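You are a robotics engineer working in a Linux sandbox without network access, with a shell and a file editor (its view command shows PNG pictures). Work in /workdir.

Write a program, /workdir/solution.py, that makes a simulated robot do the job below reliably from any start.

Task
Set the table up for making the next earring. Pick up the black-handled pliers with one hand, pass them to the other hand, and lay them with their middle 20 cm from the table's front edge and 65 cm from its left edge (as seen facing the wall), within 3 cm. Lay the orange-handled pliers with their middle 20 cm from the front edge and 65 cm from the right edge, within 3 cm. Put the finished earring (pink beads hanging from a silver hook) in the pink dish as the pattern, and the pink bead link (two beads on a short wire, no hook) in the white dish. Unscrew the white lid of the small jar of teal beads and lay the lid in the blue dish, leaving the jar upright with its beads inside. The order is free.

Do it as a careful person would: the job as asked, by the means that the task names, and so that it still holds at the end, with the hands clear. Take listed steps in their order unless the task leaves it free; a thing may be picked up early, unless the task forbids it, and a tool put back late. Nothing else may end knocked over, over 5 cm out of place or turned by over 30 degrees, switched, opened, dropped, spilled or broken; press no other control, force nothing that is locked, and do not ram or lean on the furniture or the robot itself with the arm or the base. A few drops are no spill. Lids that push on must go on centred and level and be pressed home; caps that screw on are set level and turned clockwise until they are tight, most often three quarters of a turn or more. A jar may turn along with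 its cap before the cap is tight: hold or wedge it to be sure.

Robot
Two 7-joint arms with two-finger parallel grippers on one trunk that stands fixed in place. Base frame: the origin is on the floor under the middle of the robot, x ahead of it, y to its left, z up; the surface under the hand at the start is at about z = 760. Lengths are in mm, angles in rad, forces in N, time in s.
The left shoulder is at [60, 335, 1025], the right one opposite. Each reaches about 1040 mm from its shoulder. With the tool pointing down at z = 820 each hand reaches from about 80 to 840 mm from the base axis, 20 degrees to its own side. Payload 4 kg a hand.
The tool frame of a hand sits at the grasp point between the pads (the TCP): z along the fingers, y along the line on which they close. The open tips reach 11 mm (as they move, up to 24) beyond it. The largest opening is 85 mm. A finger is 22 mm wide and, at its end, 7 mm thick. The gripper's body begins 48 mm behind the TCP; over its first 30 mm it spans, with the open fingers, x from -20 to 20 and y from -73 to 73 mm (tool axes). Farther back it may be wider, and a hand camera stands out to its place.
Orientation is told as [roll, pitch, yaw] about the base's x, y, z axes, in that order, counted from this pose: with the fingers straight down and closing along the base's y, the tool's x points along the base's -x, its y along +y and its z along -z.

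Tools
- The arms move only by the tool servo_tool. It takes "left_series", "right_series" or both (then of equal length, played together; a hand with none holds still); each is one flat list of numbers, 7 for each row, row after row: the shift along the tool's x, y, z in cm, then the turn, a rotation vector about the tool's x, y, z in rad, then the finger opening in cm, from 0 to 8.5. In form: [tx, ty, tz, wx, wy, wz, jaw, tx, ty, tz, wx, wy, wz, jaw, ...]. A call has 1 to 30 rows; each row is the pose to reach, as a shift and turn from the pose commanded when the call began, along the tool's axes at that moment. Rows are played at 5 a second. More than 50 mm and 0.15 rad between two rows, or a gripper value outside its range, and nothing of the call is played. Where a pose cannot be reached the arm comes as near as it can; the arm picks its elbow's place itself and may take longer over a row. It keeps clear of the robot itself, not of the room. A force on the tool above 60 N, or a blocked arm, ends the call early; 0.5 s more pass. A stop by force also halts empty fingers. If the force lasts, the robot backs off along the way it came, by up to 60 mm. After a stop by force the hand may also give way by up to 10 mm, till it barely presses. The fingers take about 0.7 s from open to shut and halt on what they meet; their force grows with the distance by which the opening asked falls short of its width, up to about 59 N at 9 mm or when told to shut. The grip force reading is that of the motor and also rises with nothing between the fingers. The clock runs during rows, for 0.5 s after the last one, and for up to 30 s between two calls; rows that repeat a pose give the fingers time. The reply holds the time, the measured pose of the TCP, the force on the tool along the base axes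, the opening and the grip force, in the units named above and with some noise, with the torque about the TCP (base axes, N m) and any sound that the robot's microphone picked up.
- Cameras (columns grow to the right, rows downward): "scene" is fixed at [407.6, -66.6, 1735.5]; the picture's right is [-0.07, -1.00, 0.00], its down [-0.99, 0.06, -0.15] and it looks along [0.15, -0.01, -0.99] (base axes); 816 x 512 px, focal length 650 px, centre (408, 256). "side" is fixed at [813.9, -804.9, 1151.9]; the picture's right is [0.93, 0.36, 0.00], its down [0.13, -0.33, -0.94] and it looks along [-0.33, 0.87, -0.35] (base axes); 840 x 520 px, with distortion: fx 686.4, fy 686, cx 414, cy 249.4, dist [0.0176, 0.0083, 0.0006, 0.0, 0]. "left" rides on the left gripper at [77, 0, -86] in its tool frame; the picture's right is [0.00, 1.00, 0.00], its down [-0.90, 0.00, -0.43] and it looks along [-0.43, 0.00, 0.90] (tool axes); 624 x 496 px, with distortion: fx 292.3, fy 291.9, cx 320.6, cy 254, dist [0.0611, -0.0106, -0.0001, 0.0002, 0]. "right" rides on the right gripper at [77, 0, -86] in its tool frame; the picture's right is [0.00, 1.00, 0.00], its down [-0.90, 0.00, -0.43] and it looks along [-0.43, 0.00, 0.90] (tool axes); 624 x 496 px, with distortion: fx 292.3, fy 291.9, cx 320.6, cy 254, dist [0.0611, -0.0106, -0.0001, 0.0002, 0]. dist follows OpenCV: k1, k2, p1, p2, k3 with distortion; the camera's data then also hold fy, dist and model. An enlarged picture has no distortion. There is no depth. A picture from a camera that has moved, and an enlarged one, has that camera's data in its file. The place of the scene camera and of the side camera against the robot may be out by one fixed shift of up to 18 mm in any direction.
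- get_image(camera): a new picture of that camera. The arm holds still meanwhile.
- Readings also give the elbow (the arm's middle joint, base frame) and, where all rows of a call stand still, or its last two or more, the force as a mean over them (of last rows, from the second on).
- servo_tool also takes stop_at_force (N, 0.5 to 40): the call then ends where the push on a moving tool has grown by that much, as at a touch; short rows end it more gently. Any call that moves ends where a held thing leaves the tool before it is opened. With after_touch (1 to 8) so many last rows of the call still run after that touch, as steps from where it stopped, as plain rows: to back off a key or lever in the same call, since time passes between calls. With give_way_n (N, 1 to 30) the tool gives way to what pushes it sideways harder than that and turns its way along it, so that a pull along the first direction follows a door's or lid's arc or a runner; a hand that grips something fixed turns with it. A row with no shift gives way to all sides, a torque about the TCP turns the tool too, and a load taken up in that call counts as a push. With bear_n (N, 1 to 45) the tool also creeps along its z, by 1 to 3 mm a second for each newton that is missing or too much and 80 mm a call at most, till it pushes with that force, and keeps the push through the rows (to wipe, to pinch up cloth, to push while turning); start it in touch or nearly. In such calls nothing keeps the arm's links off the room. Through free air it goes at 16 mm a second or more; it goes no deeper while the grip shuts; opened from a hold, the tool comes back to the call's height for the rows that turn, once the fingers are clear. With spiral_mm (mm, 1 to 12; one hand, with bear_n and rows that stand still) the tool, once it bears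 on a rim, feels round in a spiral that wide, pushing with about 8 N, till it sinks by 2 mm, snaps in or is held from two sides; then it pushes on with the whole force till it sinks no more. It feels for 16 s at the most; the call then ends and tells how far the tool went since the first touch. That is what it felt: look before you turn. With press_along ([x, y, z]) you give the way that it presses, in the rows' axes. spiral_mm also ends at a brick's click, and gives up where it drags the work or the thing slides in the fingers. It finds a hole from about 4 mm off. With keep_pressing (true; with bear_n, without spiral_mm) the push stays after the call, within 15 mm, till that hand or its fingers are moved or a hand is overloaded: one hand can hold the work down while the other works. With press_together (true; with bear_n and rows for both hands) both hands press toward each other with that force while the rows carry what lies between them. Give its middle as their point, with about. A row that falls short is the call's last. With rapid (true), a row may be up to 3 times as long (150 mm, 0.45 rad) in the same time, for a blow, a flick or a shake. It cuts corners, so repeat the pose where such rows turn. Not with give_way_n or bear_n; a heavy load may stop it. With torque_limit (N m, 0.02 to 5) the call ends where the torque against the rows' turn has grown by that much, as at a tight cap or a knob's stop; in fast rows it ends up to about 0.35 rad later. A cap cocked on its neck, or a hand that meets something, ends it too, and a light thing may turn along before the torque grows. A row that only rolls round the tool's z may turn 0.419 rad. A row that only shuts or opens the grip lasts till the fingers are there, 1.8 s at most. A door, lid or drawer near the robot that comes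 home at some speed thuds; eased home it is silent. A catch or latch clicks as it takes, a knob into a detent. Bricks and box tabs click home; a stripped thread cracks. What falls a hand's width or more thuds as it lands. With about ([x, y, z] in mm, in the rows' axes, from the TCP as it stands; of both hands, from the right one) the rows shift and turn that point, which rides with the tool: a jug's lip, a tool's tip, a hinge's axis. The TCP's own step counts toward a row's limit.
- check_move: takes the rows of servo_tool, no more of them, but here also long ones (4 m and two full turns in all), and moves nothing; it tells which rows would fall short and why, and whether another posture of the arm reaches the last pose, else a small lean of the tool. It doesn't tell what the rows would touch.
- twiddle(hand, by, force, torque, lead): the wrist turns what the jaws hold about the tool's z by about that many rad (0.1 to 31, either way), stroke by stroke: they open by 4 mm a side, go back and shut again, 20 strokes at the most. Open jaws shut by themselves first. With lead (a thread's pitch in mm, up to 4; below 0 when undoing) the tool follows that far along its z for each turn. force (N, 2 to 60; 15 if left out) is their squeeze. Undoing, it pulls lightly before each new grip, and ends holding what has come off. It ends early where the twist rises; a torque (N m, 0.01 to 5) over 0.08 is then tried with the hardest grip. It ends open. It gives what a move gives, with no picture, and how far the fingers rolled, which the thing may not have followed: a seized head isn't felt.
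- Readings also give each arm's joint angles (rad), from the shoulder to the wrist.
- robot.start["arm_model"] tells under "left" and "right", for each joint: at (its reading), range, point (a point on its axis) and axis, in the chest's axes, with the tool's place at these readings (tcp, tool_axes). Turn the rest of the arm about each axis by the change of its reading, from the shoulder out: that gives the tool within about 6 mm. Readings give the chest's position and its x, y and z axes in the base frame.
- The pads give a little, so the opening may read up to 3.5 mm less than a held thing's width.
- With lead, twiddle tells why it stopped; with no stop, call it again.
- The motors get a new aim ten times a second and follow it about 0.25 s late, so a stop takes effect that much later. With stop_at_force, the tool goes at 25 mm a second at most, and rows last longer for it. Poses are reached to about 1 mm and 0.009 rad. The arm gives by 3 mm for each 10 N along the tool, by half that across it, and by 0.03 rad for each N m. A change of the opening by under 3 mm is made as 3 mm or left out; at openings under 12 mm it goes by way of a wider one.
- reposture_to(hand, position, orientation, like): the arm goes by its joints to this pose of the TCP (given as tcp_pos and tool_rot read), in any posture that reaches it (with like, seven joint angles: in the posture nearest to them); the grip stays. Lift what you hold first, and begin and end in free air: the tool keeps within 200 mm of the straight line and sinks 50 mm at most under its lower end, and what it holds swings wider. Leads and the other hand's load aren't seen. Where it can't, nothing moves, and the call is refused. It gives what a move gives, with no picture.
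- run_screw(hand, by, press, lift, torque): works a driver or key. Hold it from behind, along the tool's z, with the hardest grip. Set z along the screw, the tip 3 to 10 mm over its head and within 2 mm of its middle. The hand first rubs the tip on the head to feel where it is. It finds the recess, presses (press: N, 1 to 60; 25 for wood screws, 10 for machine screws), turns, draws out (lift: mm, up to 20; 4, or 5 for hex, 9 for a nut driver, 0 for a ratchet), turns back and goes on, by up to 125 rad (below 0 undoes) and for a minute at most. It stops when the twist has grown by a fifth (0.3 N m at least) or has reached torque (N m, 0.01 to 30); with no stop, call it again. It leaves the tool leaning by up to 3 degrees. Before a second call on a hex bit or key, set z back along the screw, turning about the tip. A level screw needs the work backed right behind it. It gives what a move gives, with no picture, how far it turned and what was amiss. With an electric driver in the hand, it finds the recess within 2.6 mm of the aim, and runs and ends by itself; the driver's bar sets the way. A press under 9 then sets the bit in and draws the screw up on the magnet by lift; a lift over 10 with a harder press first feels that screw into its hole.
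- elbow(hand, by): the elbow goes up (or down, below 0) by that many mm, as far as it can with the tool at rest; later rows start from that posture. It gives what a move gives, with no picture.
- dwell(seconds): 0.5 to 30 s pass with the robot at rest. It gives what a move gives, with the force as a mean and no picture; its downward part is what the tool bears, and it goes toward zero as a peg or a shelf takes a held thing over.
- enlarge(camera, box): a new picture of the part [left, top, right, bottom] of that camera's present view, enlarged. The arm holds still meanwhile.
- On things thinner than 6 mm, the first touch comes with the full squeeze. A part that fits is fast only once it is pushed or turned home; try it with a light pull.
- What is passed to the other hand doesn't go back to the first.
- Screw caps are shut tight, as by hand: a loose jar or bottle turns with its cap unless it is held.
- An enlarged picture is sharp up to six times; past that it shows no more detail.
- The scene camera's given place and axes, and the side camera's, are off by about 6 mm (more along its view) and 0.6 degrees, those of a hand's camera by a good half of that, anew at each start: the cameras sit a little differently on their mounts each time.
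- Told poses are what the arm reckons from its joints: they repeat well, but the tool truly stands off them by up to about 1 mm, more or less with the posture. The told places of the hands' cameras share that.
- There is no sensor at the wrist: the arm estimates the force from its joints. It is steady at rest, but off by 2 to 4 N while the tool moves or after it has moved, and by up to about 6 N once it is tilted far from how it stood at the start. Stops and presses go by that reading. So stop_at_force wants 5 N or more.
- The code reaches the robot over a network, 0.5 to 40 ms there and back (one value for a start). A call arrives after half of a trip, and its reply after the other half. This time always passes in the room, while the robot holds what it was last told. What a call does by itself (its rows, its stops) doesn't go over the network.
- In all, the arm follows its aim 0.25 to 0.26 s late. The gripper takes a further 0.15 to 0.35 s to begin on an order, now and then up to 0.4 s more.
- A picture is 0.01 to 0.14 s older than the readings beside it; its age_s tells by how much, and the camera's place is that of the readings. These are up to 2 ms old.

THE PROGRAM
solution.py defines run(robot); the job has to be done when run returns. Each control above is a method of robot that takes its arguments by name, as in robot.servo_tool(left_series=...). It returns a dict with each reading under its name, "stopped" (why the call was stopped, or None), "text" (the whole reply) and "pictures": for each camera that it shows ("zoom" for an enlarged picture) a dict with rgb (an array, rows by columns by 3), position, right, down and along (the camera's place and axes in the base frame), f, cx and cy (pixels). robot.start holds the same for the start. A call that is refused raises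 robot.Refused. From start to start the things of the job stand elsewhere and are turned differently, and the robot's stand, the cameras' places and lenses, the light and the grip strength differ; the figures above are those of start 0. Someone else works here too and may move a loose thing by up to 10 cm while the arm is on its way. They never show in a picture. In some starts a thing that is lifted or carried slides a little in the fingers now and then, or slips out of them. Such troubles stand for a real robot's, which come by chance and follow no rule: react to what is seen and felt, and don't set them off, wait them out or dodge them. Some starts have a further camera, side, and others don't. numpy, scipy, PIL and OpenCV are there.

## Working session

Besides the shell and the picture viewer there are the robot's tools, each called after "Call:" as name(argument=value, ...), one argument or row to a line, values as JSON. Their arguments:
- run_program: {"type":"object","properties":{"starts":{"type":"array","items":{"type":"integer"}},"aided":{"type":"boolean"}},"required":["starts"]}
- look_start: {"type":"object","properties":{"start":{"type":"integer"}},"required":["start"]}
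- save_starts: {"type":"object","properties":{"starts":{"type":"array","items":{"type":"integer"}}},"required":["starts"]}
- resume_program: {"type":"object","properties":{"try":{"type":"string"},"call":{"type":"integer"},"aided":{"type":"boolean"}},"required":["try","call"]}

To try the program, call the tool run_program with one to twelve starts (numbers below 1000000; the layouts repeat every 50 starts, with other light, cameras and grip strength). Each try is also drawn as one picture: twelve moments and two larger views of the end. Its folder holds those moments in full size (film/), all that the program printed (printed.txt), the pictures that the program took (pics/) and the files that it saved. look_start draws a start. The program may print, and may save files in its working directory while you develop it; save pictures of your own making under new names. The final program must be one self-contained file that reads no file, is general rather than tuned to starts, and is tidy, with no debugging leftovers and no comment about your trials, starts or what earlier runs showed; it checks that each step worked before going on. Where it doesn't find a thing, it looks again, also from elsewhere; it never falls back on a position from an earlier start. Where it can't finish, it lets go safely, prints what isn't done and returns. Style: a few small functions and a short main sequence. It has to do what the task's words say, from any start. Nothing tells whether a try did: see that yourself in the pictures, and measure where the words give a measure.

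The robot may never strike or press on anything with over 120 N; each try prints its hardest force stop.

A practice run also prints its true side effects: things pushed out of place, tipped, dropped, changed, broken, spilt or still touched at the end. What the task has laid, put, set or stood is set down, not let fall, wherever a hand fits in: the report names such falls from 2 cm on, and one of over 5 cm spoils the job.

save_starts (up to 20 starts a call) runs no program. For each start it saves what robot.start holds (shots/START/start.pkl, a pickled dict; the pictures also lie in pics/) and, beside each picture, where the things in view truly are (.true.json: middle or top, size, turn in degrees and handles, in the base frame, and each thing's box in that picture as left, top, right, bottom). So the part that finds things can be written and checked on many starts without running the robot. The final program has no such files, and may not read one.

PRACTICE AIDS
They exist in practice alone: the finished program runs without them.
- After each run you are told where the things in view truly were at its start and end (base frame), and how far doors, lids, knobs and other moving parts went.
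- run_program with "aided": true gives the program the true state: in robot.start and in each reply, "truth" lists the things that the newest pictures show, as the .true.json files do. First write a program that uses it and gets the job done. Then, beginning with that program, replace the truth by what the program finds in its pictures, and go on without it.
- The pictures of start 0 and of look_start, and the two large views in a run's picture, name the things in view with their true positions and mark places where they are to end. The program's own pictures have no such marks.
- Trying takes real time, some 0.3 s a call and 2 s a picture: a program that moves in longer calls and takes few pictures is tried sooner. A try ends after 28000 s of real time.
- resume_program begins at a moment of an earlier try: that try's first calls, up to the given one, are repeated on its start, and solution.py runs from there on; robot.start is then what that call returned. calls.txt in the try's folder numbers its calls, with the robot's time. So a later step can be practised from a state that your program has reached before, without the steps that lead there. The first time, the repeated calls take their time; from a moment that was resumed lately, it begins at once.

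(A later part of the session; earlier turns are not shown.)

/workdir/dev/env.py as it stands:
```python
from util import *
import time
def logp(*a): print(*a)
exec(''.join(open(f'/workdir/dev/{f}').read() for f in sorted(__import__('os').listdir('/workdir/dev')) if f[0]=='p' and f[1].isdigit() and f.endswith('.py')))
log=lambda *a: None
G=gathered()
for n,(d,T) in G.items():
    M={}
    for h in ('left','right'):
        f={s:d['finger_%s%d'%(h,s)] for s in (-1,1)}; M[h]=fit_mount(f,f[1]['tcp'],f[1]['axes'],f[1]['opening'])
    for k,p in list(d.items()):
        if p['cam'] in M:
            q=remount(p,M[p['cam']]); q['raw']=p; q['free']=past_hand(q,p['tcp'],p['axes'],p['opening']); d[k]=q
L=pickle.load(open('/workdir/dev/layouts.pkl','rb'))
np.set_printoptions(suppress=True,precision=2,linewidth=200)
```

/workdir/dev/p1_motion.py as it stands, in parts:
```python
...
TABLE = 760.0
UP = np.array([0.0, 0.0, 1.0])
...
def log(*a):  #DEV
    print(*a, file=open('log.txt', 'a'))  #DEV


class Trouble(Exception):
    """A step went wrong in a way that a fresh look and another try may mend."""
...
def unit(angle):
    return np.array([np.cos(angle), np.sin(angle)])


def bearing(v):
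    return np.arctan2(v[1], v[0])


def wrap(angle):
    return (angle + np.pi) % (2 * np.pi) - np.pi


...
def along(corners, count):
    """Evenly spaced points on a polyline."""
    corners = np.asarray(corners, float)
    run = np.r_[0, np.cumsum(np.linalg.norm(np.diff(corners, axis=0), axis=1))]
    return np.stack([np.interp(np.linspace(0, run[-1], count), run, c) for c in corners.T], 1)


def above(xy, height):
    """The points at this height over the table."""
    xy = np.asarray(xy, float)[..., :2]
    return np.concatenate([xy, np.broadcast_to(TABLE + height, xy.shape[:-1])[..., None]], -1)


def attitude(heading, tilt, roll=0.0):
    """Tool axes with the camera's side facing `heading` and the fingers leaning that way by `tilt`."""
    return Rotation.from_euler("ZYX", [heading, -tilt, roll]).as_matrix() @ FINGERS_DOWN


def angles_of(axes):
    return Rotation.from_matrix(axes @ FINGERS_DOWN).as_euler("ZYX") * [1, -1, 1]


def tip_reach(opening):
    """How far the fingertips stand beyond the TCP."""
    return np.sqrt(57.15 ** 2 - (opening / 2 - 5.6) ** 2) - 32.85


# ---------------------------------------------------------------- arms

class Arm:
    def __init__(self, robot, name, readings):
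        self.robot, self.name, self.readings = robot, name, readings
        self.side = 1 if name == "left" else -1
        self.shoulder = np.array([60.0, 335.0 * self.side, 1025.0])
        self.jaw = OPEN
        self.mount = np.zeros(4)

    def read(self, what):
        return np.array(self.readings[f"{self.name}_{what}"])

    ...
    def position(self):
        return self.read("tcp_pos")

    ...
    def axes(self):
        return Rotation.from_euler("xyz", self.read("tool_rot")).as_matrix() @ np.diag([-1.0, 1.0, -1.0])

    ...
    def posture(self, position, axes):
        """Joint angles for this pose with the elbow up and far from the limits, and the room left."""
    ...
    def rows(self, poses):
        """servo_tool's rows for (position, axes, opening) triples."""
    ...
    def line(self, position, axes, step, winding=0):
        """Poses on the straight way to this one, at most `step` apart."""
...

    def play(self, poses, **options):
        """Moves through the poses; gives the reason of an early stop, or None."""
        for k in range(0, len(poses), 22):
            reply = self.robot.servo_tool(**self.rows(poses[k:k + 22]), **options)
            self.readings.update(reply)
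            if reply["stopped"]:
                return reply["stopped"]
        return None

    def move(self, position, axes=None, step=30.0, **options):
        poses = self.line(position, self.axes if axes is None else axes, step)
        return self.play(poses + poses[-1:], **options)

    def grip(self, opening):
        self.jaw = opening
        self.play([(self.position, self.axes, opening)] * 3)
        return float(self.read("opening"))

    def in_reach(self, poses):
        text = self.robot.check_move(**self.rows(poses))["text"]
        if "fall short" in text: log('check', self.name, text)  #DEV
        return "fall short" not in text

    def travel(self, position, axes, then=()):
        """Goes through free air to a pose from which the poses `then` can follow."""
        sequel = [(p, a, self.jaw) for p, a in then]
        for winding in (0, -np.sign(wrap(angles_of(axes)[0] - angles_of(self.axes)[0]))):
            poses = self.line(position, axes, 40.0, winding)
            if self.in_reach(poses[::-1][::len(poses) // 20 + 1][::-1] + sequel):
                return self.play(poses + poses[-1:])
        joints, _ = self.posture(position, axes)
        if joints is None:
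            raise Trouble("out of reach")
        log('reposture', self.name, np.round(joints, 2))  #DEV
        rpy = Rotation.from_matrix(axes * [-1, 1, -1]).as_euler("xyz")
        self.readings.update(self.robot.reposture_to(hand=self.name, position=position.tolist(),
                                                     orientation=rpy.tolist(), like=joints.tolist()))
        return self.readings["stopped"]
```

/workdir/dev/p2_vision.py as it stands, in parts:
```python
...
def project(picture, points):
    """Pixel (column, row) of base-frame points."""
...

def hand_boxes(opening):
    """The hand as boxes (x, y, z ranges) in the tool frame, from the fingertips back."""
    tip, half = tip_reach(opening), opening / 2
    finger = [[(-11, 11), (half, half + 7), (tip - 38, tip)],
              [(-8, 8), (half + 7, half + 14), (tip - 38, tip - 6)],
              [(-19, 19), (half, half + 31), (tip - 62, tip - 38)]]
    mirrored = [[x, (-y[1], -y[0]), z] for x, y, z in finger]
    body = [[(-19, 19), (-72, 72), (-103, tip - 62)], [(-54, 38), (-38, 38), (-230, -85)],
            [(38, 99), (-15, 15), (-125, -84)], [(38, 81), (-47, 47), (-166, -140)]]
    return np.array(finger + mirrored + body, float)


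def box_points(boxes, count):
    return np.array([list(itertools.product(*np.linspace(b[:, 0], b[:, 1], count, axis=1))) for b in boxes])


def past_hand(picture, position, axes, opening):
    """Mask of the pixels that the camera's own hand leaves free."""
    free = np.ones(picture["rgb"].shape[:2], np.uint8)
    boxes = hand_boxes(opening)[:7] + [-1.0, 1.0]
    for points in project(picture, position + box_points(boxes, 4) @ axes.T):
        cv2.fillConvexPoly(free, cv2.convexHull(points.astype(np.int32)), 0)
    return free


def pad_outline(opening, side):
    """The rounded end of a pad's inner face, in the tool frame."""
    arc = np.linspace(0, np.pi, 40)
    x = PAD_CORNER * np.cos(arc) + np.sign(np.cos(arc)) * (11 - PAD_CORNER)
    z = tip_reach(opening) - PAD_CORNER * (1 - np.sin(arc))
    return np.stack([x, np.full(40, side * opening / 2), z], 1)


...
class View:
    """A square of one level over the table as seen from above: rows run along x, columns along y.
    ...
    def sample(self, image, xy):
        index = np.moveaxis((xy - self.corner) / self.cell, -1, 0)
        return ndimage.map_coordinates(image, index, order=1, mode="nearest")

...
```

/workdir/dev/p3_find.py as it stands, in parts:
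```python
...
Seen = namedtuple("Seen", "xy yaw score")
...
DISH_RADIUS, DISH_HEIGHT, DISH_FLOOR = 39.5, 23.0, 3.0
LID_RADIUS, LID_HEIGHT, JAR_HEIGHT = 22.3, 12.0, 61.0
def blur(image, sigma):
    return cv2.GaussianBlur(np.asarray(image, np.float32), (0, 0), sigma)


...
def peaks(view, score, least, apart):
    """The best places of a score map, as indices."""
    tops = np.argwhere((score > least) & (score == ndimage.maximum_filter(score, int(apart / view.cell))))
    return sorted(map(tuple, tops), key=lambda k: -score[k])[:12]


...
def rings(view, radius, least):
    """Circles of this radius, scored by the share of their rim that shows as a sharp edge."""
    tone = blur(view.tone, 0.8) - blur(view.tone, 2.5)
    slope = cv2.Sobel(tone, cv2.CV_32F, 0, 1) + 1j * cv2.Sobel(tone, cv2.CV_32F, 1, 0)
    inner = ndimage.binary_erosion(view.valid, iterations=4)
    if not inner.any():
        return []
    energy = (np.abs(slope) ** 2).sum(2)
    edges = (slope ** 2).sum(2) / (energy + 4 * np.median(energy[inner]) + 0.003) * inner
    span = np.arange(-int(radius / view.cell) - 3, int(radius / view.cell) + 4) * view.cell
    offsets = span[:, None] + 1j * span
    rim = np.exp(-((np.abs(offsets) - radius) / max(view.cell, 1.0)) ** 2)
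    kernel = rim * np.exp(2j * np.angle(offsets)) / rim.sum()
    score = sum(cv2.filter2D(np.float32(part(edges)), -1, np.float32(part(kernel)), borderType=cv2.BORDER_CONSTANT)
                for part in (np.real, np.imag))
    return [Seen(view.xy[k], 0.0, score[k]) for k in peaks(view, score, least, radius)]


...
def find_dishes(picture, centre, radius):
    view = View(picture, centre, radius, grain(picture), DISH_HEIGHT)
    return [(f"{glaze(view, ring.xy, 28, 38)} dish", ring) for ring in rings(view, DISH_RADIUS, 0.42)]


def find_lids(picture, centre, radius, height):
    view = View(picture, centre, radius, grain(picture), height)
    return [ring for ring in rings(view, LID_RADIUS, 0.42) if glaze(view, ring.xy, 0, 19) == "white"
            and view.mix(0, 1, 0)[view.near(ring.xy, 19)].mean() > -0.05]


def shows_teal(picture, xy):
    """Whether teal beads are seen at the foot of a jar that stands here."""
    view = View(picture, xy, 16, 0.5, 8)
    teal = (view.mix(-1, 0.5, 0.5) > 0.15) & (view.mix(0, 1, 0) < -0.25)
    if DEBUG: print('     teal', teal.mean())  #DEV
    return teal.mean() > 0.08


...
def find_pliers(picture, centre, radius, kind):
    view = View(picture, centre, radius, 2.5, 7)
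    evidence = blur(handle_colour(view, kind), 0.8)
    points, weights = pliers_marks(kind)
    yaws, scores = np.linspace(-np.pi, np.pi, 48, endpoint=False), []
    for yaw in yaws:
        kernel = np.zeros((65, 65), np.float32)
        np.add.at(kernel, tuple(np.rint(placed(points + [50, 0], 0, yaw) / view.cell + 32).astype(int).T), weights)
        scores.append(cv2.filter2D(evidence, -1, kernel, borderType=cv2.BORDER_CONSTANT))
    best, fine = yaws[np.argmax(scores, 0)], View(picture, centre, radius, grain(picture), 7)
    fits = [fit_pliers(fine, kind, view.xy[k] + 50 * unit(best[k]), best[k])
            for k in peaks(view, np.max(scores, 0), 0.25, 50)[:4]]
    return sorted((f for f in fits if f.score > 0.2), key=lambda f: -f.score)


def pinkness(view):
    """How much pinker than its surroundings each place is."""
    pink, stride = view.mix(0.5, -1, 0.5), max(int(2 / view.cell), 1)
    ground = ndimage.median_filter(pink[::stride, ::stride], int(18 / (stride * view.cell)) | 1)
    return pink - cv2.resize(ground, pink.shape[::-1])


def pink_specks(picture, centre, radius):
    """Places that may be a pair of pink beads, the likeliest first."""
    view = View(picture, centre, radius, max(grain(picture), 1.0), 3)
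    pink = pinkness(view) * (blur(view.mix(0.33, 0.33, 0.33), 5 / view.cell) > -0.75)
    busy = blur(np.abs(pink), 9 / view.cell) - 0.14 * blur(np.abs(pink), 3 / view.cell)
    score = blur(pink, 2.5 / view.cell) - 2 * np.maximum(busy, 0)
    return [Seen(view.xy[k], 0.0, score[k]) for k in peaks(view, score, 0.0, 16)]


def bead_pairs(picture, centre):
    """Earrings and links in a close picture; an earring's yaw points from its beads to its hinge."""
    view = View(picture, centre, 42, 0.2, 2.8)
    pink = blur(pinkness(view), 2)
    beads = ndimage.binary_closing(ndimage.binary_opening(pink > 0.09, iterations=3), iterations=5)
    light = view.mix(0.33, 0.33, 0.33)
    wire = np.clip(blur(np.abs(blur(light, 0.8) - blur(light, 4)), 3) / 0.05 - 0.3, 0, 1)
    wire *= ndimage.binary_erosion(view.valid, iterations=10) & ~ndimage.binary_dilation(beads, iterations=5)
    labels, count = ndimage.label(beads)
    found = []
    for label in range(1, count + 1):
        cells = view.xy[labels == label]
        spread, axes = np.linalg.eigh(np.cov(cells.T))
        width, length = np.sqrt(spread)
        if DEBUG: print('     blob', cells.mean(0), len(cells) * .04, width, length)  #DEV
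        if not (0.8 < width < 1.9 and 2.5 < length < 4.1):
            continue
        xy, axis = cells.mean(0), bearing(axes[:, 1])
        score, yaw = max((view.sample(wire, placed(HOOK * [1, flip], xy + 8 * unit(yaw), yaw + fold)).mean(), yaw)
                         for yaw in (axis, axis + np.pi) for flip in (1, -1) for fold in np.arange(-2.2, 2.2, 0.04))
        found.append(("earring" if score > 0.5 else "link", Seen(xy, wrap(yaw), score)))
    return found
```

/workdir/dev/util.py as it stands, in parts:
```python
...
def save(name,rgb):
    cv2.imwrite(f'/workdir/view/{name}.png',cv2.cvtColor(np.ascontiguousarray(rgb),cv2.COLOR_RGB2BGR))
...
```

```bash
cd /workdir/dev; python - <<'E'
s=open('p3_find.py').read()
s=s.replace("tone = blur(view.tone, 0.8) - blur(view.tone, 2.5)","tone = blur(view.tone, 0.7)")
s=s.replace("""    edges = (slope ** 2).sum(2) / (energy + 4 * np.median(energy[inner]) + 0.003) * inner
""","""    window = int(5 / view.cell) | 3
    crest = energy - ndimage.minimum_filter(energy, window)
    crest /= ndimage.maximum_filter(energy, window) + 3 * np.median(energy[inner]) + 0.002
    edges = (slope ** 2).sum(2) / (energy + 1e-9) * np.sqrt(crest) * inner
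""")
s=s.replace("if f.score > 0.2)","if f.score > 0.58)").replace("rings(view, DISH_RADIUS, 0.42)","rings(view, DISH_RADIUS, 0.3)").replace("rings(view, LID_RADIUS, 0.42)","rings(view, LID_RADIUS, 0.35)")
open('p3_find.py','w').write(s)
E
cat > t3.py <<'E'
from env import *
fm=lambda s,o=0:'(%.0f,%.0f)%.2f'%(*(s.xy-o),s.score)
R={}
for n,(d,T) in G.items():
    top=np.array(T['work table'][0]['top'][:2]); D=np.array([x['centre'][:2] for x in T['sorting dish']])
    for k in ('scene','link','earring','black','goal_black','orange','jar','goal_orange'):
        p=d[k]; g='scene' if k=='scene' else 'hand'
        c,r=(top,560) if k=='scene' else (p['position'][:2],220)
        for nm,s in find_dishes(p,c,r):
            if nm.startswith('None'): continue
            e=s.xy-D[np.linalg.norm(D-s.xy,axis=1).argmin()]
            R.setdefault((g,nm,np.linalg.norm(e)<30),[]).append('%.2f'%s.score if np.linalg.norm(e)<30 else fm(s,top))
        for s in find_lids(p,c,r,JAR_HEIGHT):
            e=s.xy-top-[-170,-240]; ok=np.linalg.norm(e)<30
            R.setdefault((g,'lid',ok),[]).append(('%.2f'%s.score if ok else fm(s,top))+'t'*int(shows_teal(p,s.xy)))
for k in sorted(R): print(*k,' '.join(R[k]))
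E
python t3.py
cat > t4.py <<'E'
from env import *
fm=lambda s,o=0:'(%.0f,%.0f)%.3f'%(*(s.xy-o),s.score)
for n,(d,T) in G.items():
    top=np.array(T['work table'][0]['top'][:2]); e=np.array(T['bead earring'][0]['centre'][:2]); l=np.array(T['bead link'][0]['centre'][:2])
    for k in ('scene','link','earring'):
        p=d[k]; c,r=(top,420) if k=='scene' else (p['position'][:2],220)
        print(n,k,[('E%.3f'%s.score if np.linalg.norm(s.xy-e)<38 else 'L%.3f'%s.score if np.linalg.norm(s.xy-l)<30 else fm(s,top)) for s in pink_specks(p,c,r)][:6])
    t=time.time()
    print('    ',[(a,fm(s,c),round(np.degrees(s.yaw))) for k,c in (('link_z',l),('earring_z',e)) for a,s in bead_pairs(d[k],c)],'%.1f'%(time.time()-t))
E
python t4.py | tr -d "'"
```

```text
hand blue dish True 0.63 0.66 0.37 0.49 0.33 0.66 0.62 0.65 0.63 0.64 0.55 0.63 0.52 0.40 0.35
hand lid False (9,-102)0.39 (-222,-198)0.45 (-237,-240)0.51 (-254,-72)0.44t (-105,-235)0.35
hand lid True 0.71 0.50 0.69 0.56 0.70 0.63 0.71 0.44 0.67 0.69 0.64 0.49 0.59t 0.64 0.63t 0.63 0.63
hand pink dish False (-33,-213)0.33
hand pink dish True 0.63 0.61 0.62 0.42 0.51
hand white dish False (284,-223)0.30 (-247,-206)0.33 (-50,-217)0.35 (-74,-202)0.32
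hand white dish True 0.64 0.40 0.51 0.57 0.59 0.39 0.57 0.67 0.31 0.40 0.55 0.63 0.38 0.53 0.31 0.60 0.36 0.34 0.35 0.34
scene blue dish True 0.53 0.58 0.52 0.57 0.58 0.55 0.59 0.53
scene lid False (-56,-161)0.36 (338,49)0.55 (344,192)0.54 (-2,-293)0.48 (-40,-377)0.44 (-18,-89)0.42 (-40,-318)0.42 (-287,-230)0.39 (-274,-232)0.38 (-2,-324)0.45 (-29,-413)0.44 (13,-310)0.49 (-16,-388)0.49 (-138,-341)0.38 (346,173)0.50 (346,31)0.49 (-1,-327)0.46 (-36,-386)0.44 (-16,-312)0.42 (-60,-233)0.41 (313,40)0.62 (313,178)0.62 (-66,-360)0.48 (-30,-286)0.46 (-104,-198)0.40
scene lid True 0.70 0.68 0.70 0.74 0.69 0.74 0.66 0.69
scene pink dish False (121,-370)0.31 (126,-344)0.35 (332,-352)0.33 (112,-354)0.31 (124,-350)0.31 (126,-362)0.32 (352,-371)0.32 (114,-371)0.31 (314,-347)0.30
scene pink dish True 0.60 0.61 0.58 0.56 0.59 0.56 0.59 0.56
scene white dish False (7,-335)0.43 (50,-65)0.41 (2,-304)0.44 (343,199)0.41 (-28,-386)0.39 (298,-210)0.33 (49,-38)0.33 (31,-52)0.31 (-26,-413)0.35 (44,-64)0.34 (52,-48)0.36 (-38,-408)0.38 (-14,-328)0.31 (-56,-386)0.36 (319,184)0.35 (265,-215)0.32 (319,43)0.31 (-452,-350)0.30
scene white dish True 0.53 0.65 0.62 0.60 0.60 0.59 0.54 0.65
1 scene [(216,273)0.135, (156,336)0.093, (-18,-69)0.069, (-38,-140)0.065, E0.065, L0.064]
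1 link [L0.087, (50,258)0.078, (26,259)0.077, (45,213)0.074, (15,232)0.073, (43,230)0.068]
1 earring [E0.073, L0.067, (-24,-66)0.055, (-33,-91)0.052, (13,-85)0.041, (0,-85)0.037]
     [(link, (-1,-1)0.015, -156), (earring, (9,-10)0.985, 100)] 0.2
2 scene [(213,338)0.183, (166,296)0.094, (238,327)0.093, (224,296)0.085, (-78,-144)0.063, (-134,-141)0.061]
2 link [L0.089, (175,258)0.081, (29,259)0.073, (53,258)0.072, (15,215)0.068, (48,213)0.068]
2 earring [E0.087, (259,27)0.006, (136,-201)0.006, (99,-178)0.005, (138,-173)0.004, (109,-151)0.004]
     [(link, (3,-1)0.015, -156), (earring, (6,13)0.915, -143)] 0.2
5 scene [(210,285)0.095, (150,348)0.076, (-116,-136)0.073, E0.065, L0.059, (-170,-135)0.058]
5 link [L0.087, (28,260)0.085, (52,259)0.083, (48,214)0.075, (17,232)0.073, (46,230)0.073]
5 earring [E0.090, (-156,-145)0.067, (-110,-100)0.036, (-140,-74)0.025, (-108,-78)0.015, (-144,-111)0.009]
     [(link, (2,0)0.014, -156), (earring, (16,5)0.896, 163)] 0.2
7 scene [(213,270)0.122, (150,276)0.076, (220,320)0.072, (21,-180)0.054, L0.051, (150,333)0.050]
7 link [(27,263)0.083, (51,261)0.081, L0.080, (-14,-112)0.074, (44,233)0.072, (46,216)0.070]
7 earring [(233,311)0.139, (137,294)0.125, L0.102, (164,277)0.090, (182,313)0.089, (47,217)0.085]
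     [(link, (-0,2)0.013, -157), (earring, (-14,6)0.906, -56)] 0.1
11 scene [(148,297)0.129, (142,327)0.089, E0.070, L0.069, (-42,-148)0.059, (14,-152)0.058]
11 link [E0.089, L0.087, (27,260)0.087, (51,259)0.082, (-4,-109)0.081, (16,232)0.078]
11 earring [L0.096, (16,232)0.091, (28,226)0.085, (47,213)0.085, (45,230)0.084, (13,215)0.084]
     [(link, (1,-1)0.018, -156), (earring, (-6,-14)0.996, 28)] 0.1
16 scene [(206,323)0.179, (170,323)0.165, (223,275)0.162, (227,323)0.107, (167,282)0.106, (158,323)0.103]
16 link [L0.080, (25,259)0.079, (49,257)0.075, (14,231)0.071, (45,213)0.069, (43,229)0.067]
16 earring [E0.083, L0.028, (259,14)0.019, (256,36)0.011, (100,-184)0.007, (131,-207)0.004]
     [(link, (-1,-1)0.018, -157), (earring, (10,9)0.999, -176)] 0.1
19 scene [L0.074, (-130,-180)0.074, E0.071, (-78,-183)0.056, (-114,-112)0.046, (-111,-132)0.039]
19 link [L0.080, (28,261)0.075, (-108,-111)0.073, (52,260)0.070, (47,215)0.067, (16,234)0.066]
19 earring [L0.098, E0.083, (116,-104)0.005, (7,126)0.003, (106,114)0.002, (102,-127)0.002]
     [(link, (1,1)0.012, -156), (earring, (8,14)0.985, -154)] 0.1
23 scene [(195,280)0.126, (129,294)0.123, (170,304)0.108, (148,266)0.107, (210,310)0.102, (140,280)0.091]
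23 link [(173,259)0.095, L0.086, (29,263)0.082, (53,261)0.079, (48,216)0.076, (46,233)0.074]
23 earring [E0.083, (259,18)0.010, (138,-174)0.004, (103,-123)0.004, (119,-109)0.003, (101,-173)0.002]
     [(link, (2,1)0.012, -156), (earring, (14,11)0.979, 178)] 0.1
```

```bash
cd /workdir/dev; python - <<'E'
s=open('p3_find.py').read()
a=s.index("def pinkness("); b=s.index("def bead_pairs(")
s=s[:a]+'''def pinkness(view):
    """How much pinker than its surroundings each place is."""
    pink, stride = view.mix(0.5, -1, 0.5), max(int(2 / view.cell), 1)
    ground = ndimage.median_filter(pink[::stride, ::stride], int(18 / (stride * view.cell)) | 1)
    return pink - cv2.resize(ground, pink.shape[::-1])


def pink_specks(picture, centre, radius):
    """Places that may be two pink beads side by side on plain ground, the likeliest first."""
    view = View(picture, centre, radius, 1.0, 3)
    pink = blur(pinkness(view), 1.0) * (blur(view.mix(0, -1, 1), 1.5) > -0.03)
    pair = np.max([np.minimum(view.sample(pink, view.xy + 3 * unit(a)), view.sample(pink, view.xy - 3 * unit(a)))
                   for a in np.arange(6) * np.pi / 6], 0)
    colour = blur(np.abs(view.mix(1, 0, -1) - blur(view.mix(1, 0, -1), 6)), 12)
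    score = np.minimum(blur(pair, 0.7), pink * 1.5) - 1.5 * colour
    return [Seen(view.xy[k], 0.0, score[k]) for k in peaks(view, score, 0.0, 16)]


'''+s[b:]
open('p3_find.py','w').write(s)
E
sed -i '/t=time.time()/,$d' t4.py; python t4.py | tr -d "'"
```

```text
1 scene [(216,273)0.145, (199,343)0.133, (226,320)0.115, (163,271)0.111, (157,335)0.103, L0.079]
1 link [L0.130, (50,258)0.050, (152,268)0.050, (33,247)0.049, (27,212)0.049, (26,259)0.048]
1 earring [E0.109, L0.049, (94,131)0.004, (190,-244)0.003, (6,-156)0.002, (-15,88)0.001]
2 scene [(209,338)0.279, (224,296)0.103, (168,295)0.101, (233,312)0.064, L0.063, (238,327)0.054]
2 link [L0.130, (176,258)0.120, (29,259)0.049, (15,215)0.047, (18,231)0.045, (53,258)0.043]
2 earring [E0.129, (102,-276)0.000, (122,-287)0.000, (88,-268)0.000]
5 scene [(210,285)0.106, (149,347)0.086, E0.083, (146,330)0.073, (195,331)0.065, L0.064]
5 link [L0.135, (28,260)0.062, (14,216)0.055, (46,230)0.052, (29,227)0.050, (52,258)0.050]
5 earring [E0.126, (-168,-195)0.002, (-315,5)0.002, (-212,-188)0.002, (-266,-176)0.001, (-135,197)0.001]
7 scene [(212,270)0.126, (157,272)0.115, (220,319)0.076, (152,331)0.070, E0.061, L0.058]
7 link [L0.119, (165,266)0.065, (51,261)0.055, (44,233)0.048, (27,263)0.048, (46,247)0.047]
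7 earring [(159,279)0.188, L0.142, (138,294)0.129, E0.120, (227,327)0.111, (225,295)0.096]
11 scene [(147,298)0.151, (144,324)0.102, L0.091, E0.087, (28,238)0.039, (29,224)0.038]
11 link [E0.143, L0.130, (27,260)0.059, (13,216)0.058, (153,268)0.057, (16,232)0.052]
11 earring [L0.139, E0.127, (52,258)0.078, (28,226)0.069, (16,232)0.067, (47,244)0.066]
16 scene [(165,324)0.257, (205,324)0.233, (222,276)0.182, (229,323)0.179, (166,282)0.143, E0.102]
16 link [L0.125, (25,259)0.052, (11,215)0.050, (26,225)0.049, (14,231)0.047, (49,257)0.045]
16 earring [E0.142, L0.005, (9,-198)0.002]
19 scene [L0.099, E0.091, (80,-336)0.016, (148,-339)0.013, (152,-413)0.007, (103,-340)0.006]
19 link [L0.123, (173,259)0.077, (28,261)0.047, (52,260)0.045, (16,234)0.045, (28,228)0.044]
19 earring [L0.126, E0.124, (107,114)0.004, (315,74)0.003, (10,129)0.002, (133,142)0.002]
23 scene [(129,294)0.153, (150,266)0.143, (196,281)0.124, (139,281)0.121, (167,305)0.120, (144,297)0.116]
23 link [L0.133, (170,261)0.118, (53,261)0.056, (46,233)0.055, (29,263)0.053, (48,247)0.051]
23 earring [E0.141, (192,-231)0.002, (173,199)0.002, (337,155)0.002, E0.001, (203,172)0.001]
```

```bash
cd /workdir/dev; python - <<'E'
s=open('p3_find.py').read()
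s=s.replace("""    colour = blur(np.abs(view.mix(1, 0, -1) - blur(view.mix(1, 0, -1), 6)), 12)
    score = np.minimum(blur(pair, 0.7), pink * 1.5) - 1.5 * colour
    return [Seen(view.xy[k], 0.0, score[k]) for k in peaks(view, score, 0.0, 16)]
""","""    mottled = blur(np.abs(view.tone - blur(view.tone, 3)).max(2) > 0.1, 11)
    score = np.minimum(blur(pair, 0.7), pink * 1.5) * np.clip(2 - 6 * mottled, 0, 1)
    return [Seen(view.xy[k], 0.0, score[k]) for k in peaks(view, score, 0.03, 16)]
""")
open('p3_find.py','w').write(s)
E
python t4.py | tr -d "'" | cut -c1-110
```

```text
1 scene [L0.087, E0.083, (45,211)0.048, (14,230)0.047, (26,224)0.044, (44,242)0.042]
1 link [L0.139, (33,247)0.058, (50,258)0.058, (27,212)0.057, (26,259)0.056, (27,226)0.056]
1 earring [E0.119, L0.054]
2 scene [L0.069, E0.056, (28,281)0.032, (29,233)0.032, (52,280)0.031, (48,234)0.031]
2 link [L0.139, (29,259)0.057, (15,215)0.055, (18,231)0.053, (53,258)0.051, (30,226)0.049]
2 earring [E0.139]
5 scene [E0.091, L0.072, (16,223)0.047, (1,227)0.042, (158,-395)0.039, (16,238)0.039]
5 link [L0.142, (28,260)0.069, (14,216)0.062, (46,230)0.060, (29,227)0.059, (52,258)0.057]
5 earring [E0.136]
7 scene [E0.073, L0.068, (114,-144)0.041, (131,-403)0.033, (10,228)0.033, (21,256)0.032]
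7 link [L0.128, (51,261)0.063, (44,233)0.059, (28,229)0.058, (46,247)0.058, (27,263)0.056]
7 earring [L0.152, E0.129, (47,217)0.053, (208,265)0.034, (186,257)0.031, (172,260)0.030]
11 scene [L0.099, E0.097, (28,238)0.047, (29,224)0.046, (35,259)0.045, (47,225)0.044]
11 link [E0.155, L0.139, (27,260)0.067, (13,216)0.066, (28,226)0.062, (16,232)0.061]
11 earring [L0.148, E0.138, (52,258)0.087, (28,226)0.080, (16,232)0.076, (47,244)0.076]
16 scene [E0.109, L0.084, (30,228)0.047, (49,215)0.046, (29,262)0.044, (15,217)0.044]
16 link [L0.131, (25,259)0.058, (26,225)0.058, (11,215)0.057, (14,231)0.054, (42,229)0.053]
16 earring [E0.150]
19 scene [L0.108, E0.103, (142,-113)0.035, (80,-336)0.031]
19 link [L0.130, (28,261)0.055, (28,228)0.053, (52,260)0.053, (16,234)0.053, (35,249)0.051]
19 earring [L0.135, E0.135]
23 scene [L0.090, E0.085, (27,267)0.048, (-11,225)0.045, (4,221)0.044, (21,239)0.044]
23 link [L0.140, (171,261)0.074, (53,261)0.063, (46,233)0.062, (29,263)0.058, (48,247)0.058]
23 earring [E0.150]
```

```bash
cd /workdir/dev; cat > t5.py <<'E'
exec(open('p1_motion.py').read()+open('p2_vision.py').read())
np.set_printoptions(suppress=True,precision=0,linewidth=200)
def gap(a,b):
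    d=1e9
    for (p,R,o),(q,S,w) in ((a,b),(b,a)):
        pts=((p+box_points(hand_boxes(o),9).reshape(-1,3)@R.T)-q)@S
        B=hand_boxes(w); e=np.maximum(B[:,None,:,0]-pts,pts-B[:,None,:,1])
        d=min(d,(np.linalg.norm(np.maximum(e,0),axis=-1)+np.minimum(e.max(-1),0)).min())
    return d
def pose(xy,heading,tilt,width,low,h):
    R=attitude(heading,tilt); tip=tip_reach(width); t=np.tan(max(tilt,1e-3))
    ahead=(min(h/t,22/np.cos(tilt)-h*t)-h*t)/2
    return np.r_[xy-ahead*unit(heading),low]-R@[-11,0,tip],R
print('rel heading',np.arange(0,100,15))
for th,low,h in ((.96,2,14),(1.05,2,14),(1.05,6,14),(1.13,8,12)):
  for tl in (.45,.6,.75):
    A=pose(np.zeros(2),0,th,46,low,h)+(46,)
    u=(A[0]+box_points(hand_boxes(46)[7:8],2)[0]@A[1].T)[:,2].min()
    print(th,low,'under %.0f'%u,tl,[np.array([gap(A,pose(np.zeros(2),np.pi+np.radians(r),tl,45,49,6)+(o,)) for r in range(0,100,15)]) for o in (45,56)])
H=along([(-25, 20), (-34.5, 30), (-43.5, 36.5), (-53.5, 41.2), (-63.5, 44), (-74.5, 45.4),(-83, 45.2)], 16)
def hp(k,side,back,tilt,o):
    t=H[k-1]-H[k+1]
    return pose(H[k]*[1,side],bearing(t*[1,side])+np.pi*back,tilt,10,0,5)+(o,)
for k in (6,8,10):
  for tilt in (.35,.55,.75):
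    print(k,H[k],tilt,'opposite',[round(gap(hp(k,1,b,tilt,30),hp(k,-1,1-b,tilt,30))) for b in (0,1)],'same',[round(gap(hp(k,1,b,tilt,30),hp(k,-1,b,tilt,30))) for b in (0,1)])
E
python t5.py | sed 's/array//g'
```

```text
rel heading [ 0 15 30 45 60 75 90]
0.96 2 under 28 0.45 [([ 5.,  1., -1., -2., -4., -6., -9.]), ([  7.,   2.,  -2.,  -5.,  -6.,  -9., -10.])]
0.96 2 under 28 0.6 [([ 7.,  3., -2., -3., -4., -5., -8.]), ([  9.,   4.,  -1.,  -4.,  -6.,  -8., -10.])]
0.96 2 under 28 0.75 [([ 7.,  2., -3., -3., -3., -5., -7.]), ([  9.,   3.,  -2.,  -3.,  -6.,  -8., -10.])]
1.05 2 under 18 0.45 [([  8.,   4.,   1.,  -1.,  -1.,  -3., -10.]), ([ 10.,   5.,   2.,  -2.,  -3.,  -5., -10.])]
1.05 2 under 18 0.6 [([ 9.,  4.,  0., -0., -1., -3., -4.]), ([11.,  5.,  1., -3., -3., -6., -7.])]
1.05 2 under 18 0.75 [([ 9.,  3., -0.,  0., -1., -3., -4.]), ([11.,  4.,  0., -3., -3., -6., -7.])]
1.05 6 under 22 0.45 [([ 4.,  0., -2., -2., -3., -4., -8.]), ([ 6.,  2., -2., -6., -5., -7., -9.])]
1.05 6 under 22 0.6 [([ 5.,  1., -3., -3., -3., -4., -4.]), ([ 7.,  2., -3., -4., -4., -7., -8.])]
1.05 6 under 22 0.75 [([ 6.,  1., -3., -3., -2., -4., -4.]), ([ 8.,  2., -3., -3., -4., -7., -8.])]
1.13 8 under 15 0.45 [([  5.,   2.,  -1.,  -1.,  -1.,  -2., -10.]), ([ 7.,  3., -1., -4., -3., -5., -9.])]
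1.13 8 under 15 0.6 [([ 6.,  2., -2., -1., -1., -2., -3.]), ([ 8.,  3., -2., -4., -2., -5., -6.])]
1.13 8 under 15 0.75 [([ 7.,  2., -2., -2.,  0., -2., -3.]), ([ 9.,  3., -3., -3., -2., -5., -6.])]
6 [-45.  37.] 0.35 opposite [-32, -32] same [-19, -38]
6 [-45.  37.] 0.55 opposite [-7, -7] same [-19, -37]
6 [-45.  37.] 0.75 opposite [4, 4] same [-15, -38]
8 [-53.  41.] 0.35 opposite [-14, -14] same [-19, -37]
8 [-53.  41.] 0.55 opposite [-3, -3] same [-19, -37]
8 [-53.  41.] 0.75 opposite [7, 7] same [-18, -37]
10 [-61.  43.] 0.35 opposite [-10, -10] same [-19, -31]
10 [-61.  43.] 0.55 opposite [-2, -2] same [-18, -36]
10 [-61.  43.] 0.75 opposite [8, 8] same [-19, -38]
```

```bash
cd /workdir/dev; python - <<'E'
s=open('p2_vision.py').read()
a=s.index("    finger = [[(-11"); b=s.index("    return np.array(finger + mirrored")
s=s[:a]+'''    finger = [[(-11, 11), (half, half + 7), (tip - 38, tip)],
              [(-8, 8), (half + 7, half + 14), (tip - 38, tip - 6)],
              [(-14, 14), (half + 2, half + 31), (tip - 58, tip - 38)],
              [(-19.5, 19.5), (min(half, 8), half + 13), (-84, tip - 41)],
              [(-10, 10), (half + 13, 62 + half / 4), (-95, tip - 56)]]
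    mirrored = [[x, (-y[1], -y[0]), z] for x, y, z in finger]
    body = [[(-32, 32), (-42, 42), (-103, -63)], [(-54, 38), (-38, 38), (-230, -85)],
            [(38, 99), (-15, 15), (-125, -84)], [(38, 81), (-47, 47), (-166, -140)]]
'''+s[b:]
s=s.replace("hand_boxes(opening)[:7] + [-1.0, 1.0]","hand_boxes(opening)[:11] + [-1.0, 1.0]")
open('p2_vision.py','w').write(s)
s=open('t5.py').read()
s=s.replace("hand_boxes(46)[7:8]","hand_boxes(46)[11:12]").replace("((.96,2,14),(1.05,2,14),(1.05,6,14),(1.13,8,12))","((.96,2,14),(1.05,2,14),(1.13,3,12))").replace("A=pose(np.zeros(2),0,th,46,low,h)+(46,)","A=(np.r_[-4,0,low]-attitude(0,th)@[-11,0,tip_reach(46)],attitude(0,th),46)").replace("tl,45,49,6)","tl,45,51,5)")
s=s[:s.index("for k in (6,8,10)")]+'''for k,j in ((8,8),(10,6),(11,5),(12,5)):
  print(H[k],H[j],[[round(gap(hp(k,1,0,t1,30),hp(j,-1,1,t2,30))) for t2 in (.55,.75)] for t1 in (.55,.75)])
'''
open('t5.py','w').write(s)
E
python t5.py | sed 's/array//g'
cat > t6.py <<'E'
from env import *
d,T=G[16]; p=d['goal_black']; im=cv2.resize(p['rgb'],None,fx=2,fy=2); im=np.clip(im*1.8,0,255).astype(np.uint8)
for b,c in zip(hand_boxes(p['opening'])[:11],[(255,0,0),(0,255,0),(0,0,255),(255,255,0),(255,0,255)]*2+[(0,255,255)]):
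    q=project(p,p['tcp']+box_points([b],2)[0]@p['axes'].T)*2+.5
    for i in range(8):
        for j in (1,2,4):
            if not i&j: cv2.line(im,tuple(q[i].astype(int)),tuple(q[i|j].astype(int)),c,1)
save('a',im[480:])
E
python t6.py
```

```text
rel heading [ 0 15 30 45 60 75 90]
0.96 2 under 28 0.45 [([ 11.,   7.,   3.,   1.,  -2.,  -3., -10.]), ([ 13.,   8.,   4.,   1.,  -3.,  -5., -10.])]
0.96 2 under 28 0.6 [([13.,  9.,  5.,  1., -2., -2., -3.]), ([15., 10.,  5.,  0., -3., -4., -7.])]
0.96 2 under 28 0.75 [([14.,  9.,  5.,  0., -3., -3., -4.]), ([16., 10.,  5., -0., -4., -4., -7.])]
1.05 2 under 18 0.45 [([14., 11.,  8.,  5.,  2.,  0., -4.]), ([16., 12.,  9.,  5.,  2., -1., -5.])]
1.05 2 under 18 0.6 [([17., 13.,  9.,  5.,  2.,  0.,  1.]), ([19., 14.,  9.,  4.,  1., -1., -1.])]
1.05 2 under 18 0.75 [([18., 13.,  9.,  4.,  1.,  0.,  2.]), ([20., 14.,  9.,  4.,  1., -1., -2.])]
1.13 3 under 10 0.45 [([17., 13., 11.,  8.,  5.,  3., -1.]), ([19., 15., 11.,  8.,  4.,  2., -2.])]
1.13 3 under 10 0.6 [([19., 15., 12.,  8.,  5.,  3.,  3.]), ([21., 16., 12.,  7.,  4.,  2.,  3.])]
1.13 3 under 10 0.75 [([22., 17., 12.,  8.,  4.,  3.,  7.]), ([24., 18., 12.,  6.,  3.,  2.,  3.])]
[-53.  41.] [-53.  41.] [[-1, 3], [7, 10]]
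[-61.  43.] [-45.  37.] [[4, 8], [11, 15]]
[-65.  44.] [-41.  35.] [[5, 8], [12, 16]]
[-70.  45.] [-41.  35.] [[8, 12], [15, 18]]
```

View /workdir/view/a.png

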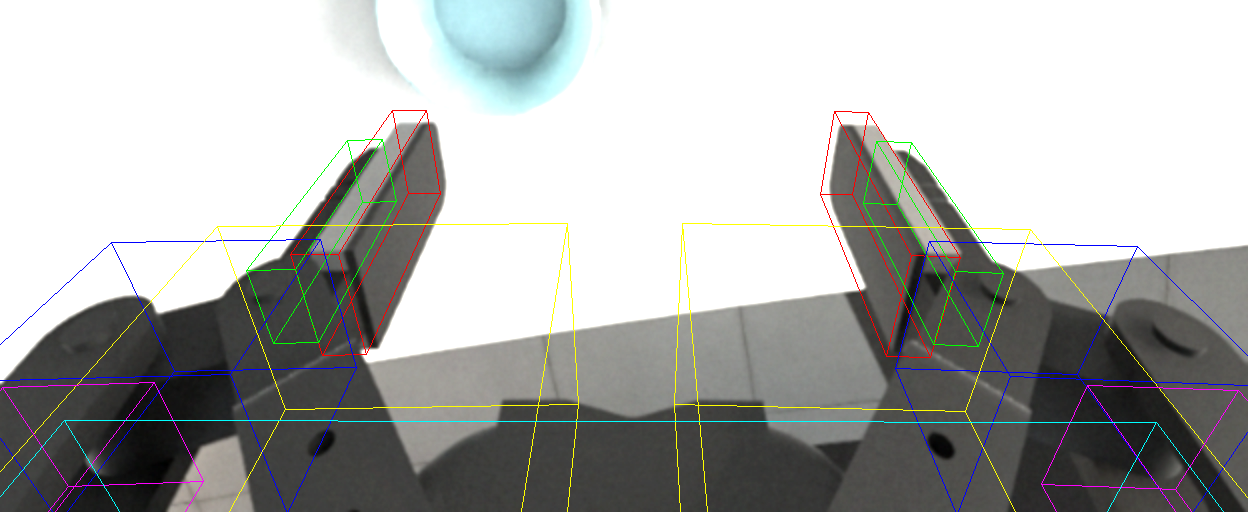

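```bash
cd /workdir/dev; python - <<'E'
s=open('p2_vision.py').read()
s=s.replace('''              [(-19.5, 19.5), (min(half, 8), half + 13), (-84, tip - 41)],
              [(-10, 10), (half + 13, 62 + half / 4), (-95, tip - 56)]]
''','''              [(-19.5, 19.5), (half, half + 13), (tip - 60, tip - 41)],
              [(-19.5, 19.5), (0, half + 8), (-84, tip - 60)],
              [(-10, 10), (half + 8, 62 + half / 4), (-95, tip - 56)]]
''')
a=s.index("def past_hand("); b=s.index("def pad_outline(")
s=s[:a]+'''def uncovered(picture, solids):
    """Mask of the pixels that these convex solids, given as sets of points, leave free."""
    free = np.ones(picture["rgb"].shape[:2], np.uint8)
    for points in solids:
        if np.all((points - picture["position"]) @ picture["along"] > 1):
            cv2.fillConvexPoly(free, cv2.convexHull(project(picture, points).astype(np.int32)), 0)
    return free


'''+s[b:]
# geometry of the hand goes before the arm
a=s.index("def hand_boxes("); b=s.index("def uncovered(")
hand=s[a:b]; s=s[:a]+s[b:]
open('p2_vision.py','w').write(s)
m=open('p1_motion.py').read()
m=m.replace("# ---------------------------------------------------------------- arms",hand+"# ---------------------------------------------------------------- arms")
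a=m.index("    def play(")
m=m[:a]+'''    def play(self, poses, **options):
        """Moves through the poses; tells whether a touch that was asked for ended the move."""
        for k in range(0, len(poses), 22):
            reply = self.robot.servo_tool(**self.rows(poses[k:k + 22]), **options)
            self.readings.update(reply)
            log('  %6.1f' % reply['clock'], self.name, self.position.round(1), (self.position - poses[k:k + 22][-1][0]).round(1), np.degrees(angles_of(self.axes)).round(), 'F', self.read('ft_force'), 'T', self.read('torque'), 'jaw', self.read('opening'), self.read('grip_force'), reply['stopped'] or '', reply.get('sound', ''))  #DEV
            if reply["stopped"] and "as much as was asked" in reply["stopped"]:
                return True
            if reply["stopped"]:
                raise Trouble(reply["stopped"])
        return False

    def move(self, position, axes=None, step=30.0, **options):
        poses = self.line(position, self.axes if axes is None else axes, step)
        return self.play(poses + poses[-1:], **options)

    def grip(self, opening):
        self.jaw = opening
        self.play([(self.position, self.axes, opening)] * 3)

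    def holds(self, width):
        return self.read("grip_force") > 8 and max(width - 5, 1) < self.read("opening") < width + 6

    def in_reach(self, poses):
        text = self.robot.check_move(**self.rows(poses))["text"]
        if "fall short" in text: log('check', self.name, text)  #DEV
        return "fall short" not in text

    def travel(self, position, axes, then=()):
        """Goes through free air to a pose from which the poses `then` can follow."""
        sequel = [(p, a, self.jaw) for p, a in then]
        for winding in (0, -np.sign(wrap(angles_of(axes)[0] - angles_of(self.axes)[0]))):
            poses = self.line(position, axes, 40.0, winding)
            if self.in_reach(poses[::-1][::len(poses) // 20 + 1][::-1] + sequel):
                self.play(poses + poses[-1:])
                return
        joints, _ = self.posture(position, axes)
        if joints is None:
            raise Trouble("a pose is out of reach")
        log('reposture', self.name, np.round(joints, 2))  #DEV
        self.move(above(self.position, max(self.position[2] - TABLE, 200)))
        rpy = Rotation.from_matrix(axes * [-1, 1, -1]).as_euler("xyz")
        lifted = above(position, max(position[2] - TABLE, 200))
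        self.readings.update(self.robot.reposture_to(hand=self.name, position=lifted.tolist(),
                                                     orientation=rpy.tolist(), like=joints.tolist()))
        self.move(position, axes)

    def lower(self, position):
        """Goes down till it touches; gives how far above `position` that was."""
        if self.position[2] > position[2] + 45:
            self.play(self.line(position + 40 * UP, self.axes, 30.0))
        quick = self.line(position + 6 * UP, self.axes, 4.5)
        slow = [(position + height * UP, self.axes, self.jaw) for height in np.arange(4.7, -6, -1.3)]
        self.play(quick + slow, stop_at_force=6)
        return self.position[2] - position[2]

    def rise(self, by):
        self.move(self.position + by * UP)

    def solids(self):
        boxes = hand_boxes(self.read("opening")) + [-1.0, 1.0]
        return list(self.position + box_points(boxes, 4) @ self.axes.T)
'''
m=m.replace("        self.mount = np.zeros(4)\n","        self.mount = np.zeros(4)\n        self.load = None\n")
open('p1_motion.py','w').write(m)
e=open('env.py').read()
e=e.replace("past_hand(q,p['tcp'],p['axes'],p['opening'])","uncovered(q,p['tcp']+box_points(hand_boxes(p['opening'])+[-1.,1.],4)@p['axes'].T)")
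open('env.py','w').write(e)
E
grep -rh "stopped in row" /workdir/runs/*/log.txt /workdir/runs/*/printed.txt | head -3; ls /workdir/runs/004_start0; head -20 /workdir/runs/004_start0/calls.txt
```

```text
move right [ 430. -100.  765.] -> [429.8, -100.3, 770.8] [-0.002, -0.002, 0.0] F [-2.5, 1.2, 2.2] open 85.2 0.1 stopped in row 26 (right hand): the force on the tool changed by as much as was asked; the commanded pose now lies on the row's line, as far along as the tool got [] clock 38.1 rt 7.6
stopped in row 26 (right hand): the force on the tool changed by as much as was asked; the commanded pose now lies on the row's line, as far along as the tool got
move right [ 430. -100.  765.] -> [429.3, -100.3, 778.8] [0.0, 0.0, 0.0] F [-1.9, 1.8, 3.0] open 60.5 0.0 stopped in row 18 (right hand): the force on the tool changed by as much as was asked; the commanded pose now lies on the row's line, as far along as the tool got [] clock 46.1 rt 5.1
calls.txt
film
film.png
pics
printed.txt
side10.pkl
side50.pkl
side85.pkl
solution.py
top10.pkl
top50.pkl
top85.pkl
1 2.6 s servo_tool
2 7.7 s reposture_to
3 9.2 s servo_tool
4 9.2 s enlarge
5 11.4 s servo_tool
6 11.4 s enlarge
7 13.4 s servo_tool
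8 13.4 s enlarge
9 18.4 s reposture_to
10 20.7 s servo_tool
11 20.7 s enlarge
12 22.9 s servo_tool
13 22.9 s enlarge
14 25.0 s servo_tool
15 25.1 s enlarge
16 25.1 s check_move
17 25.1 s check_move
18 26.6 s servo_tool
19 30.4 s reposture_to
20 32.3 s servo_tool
```

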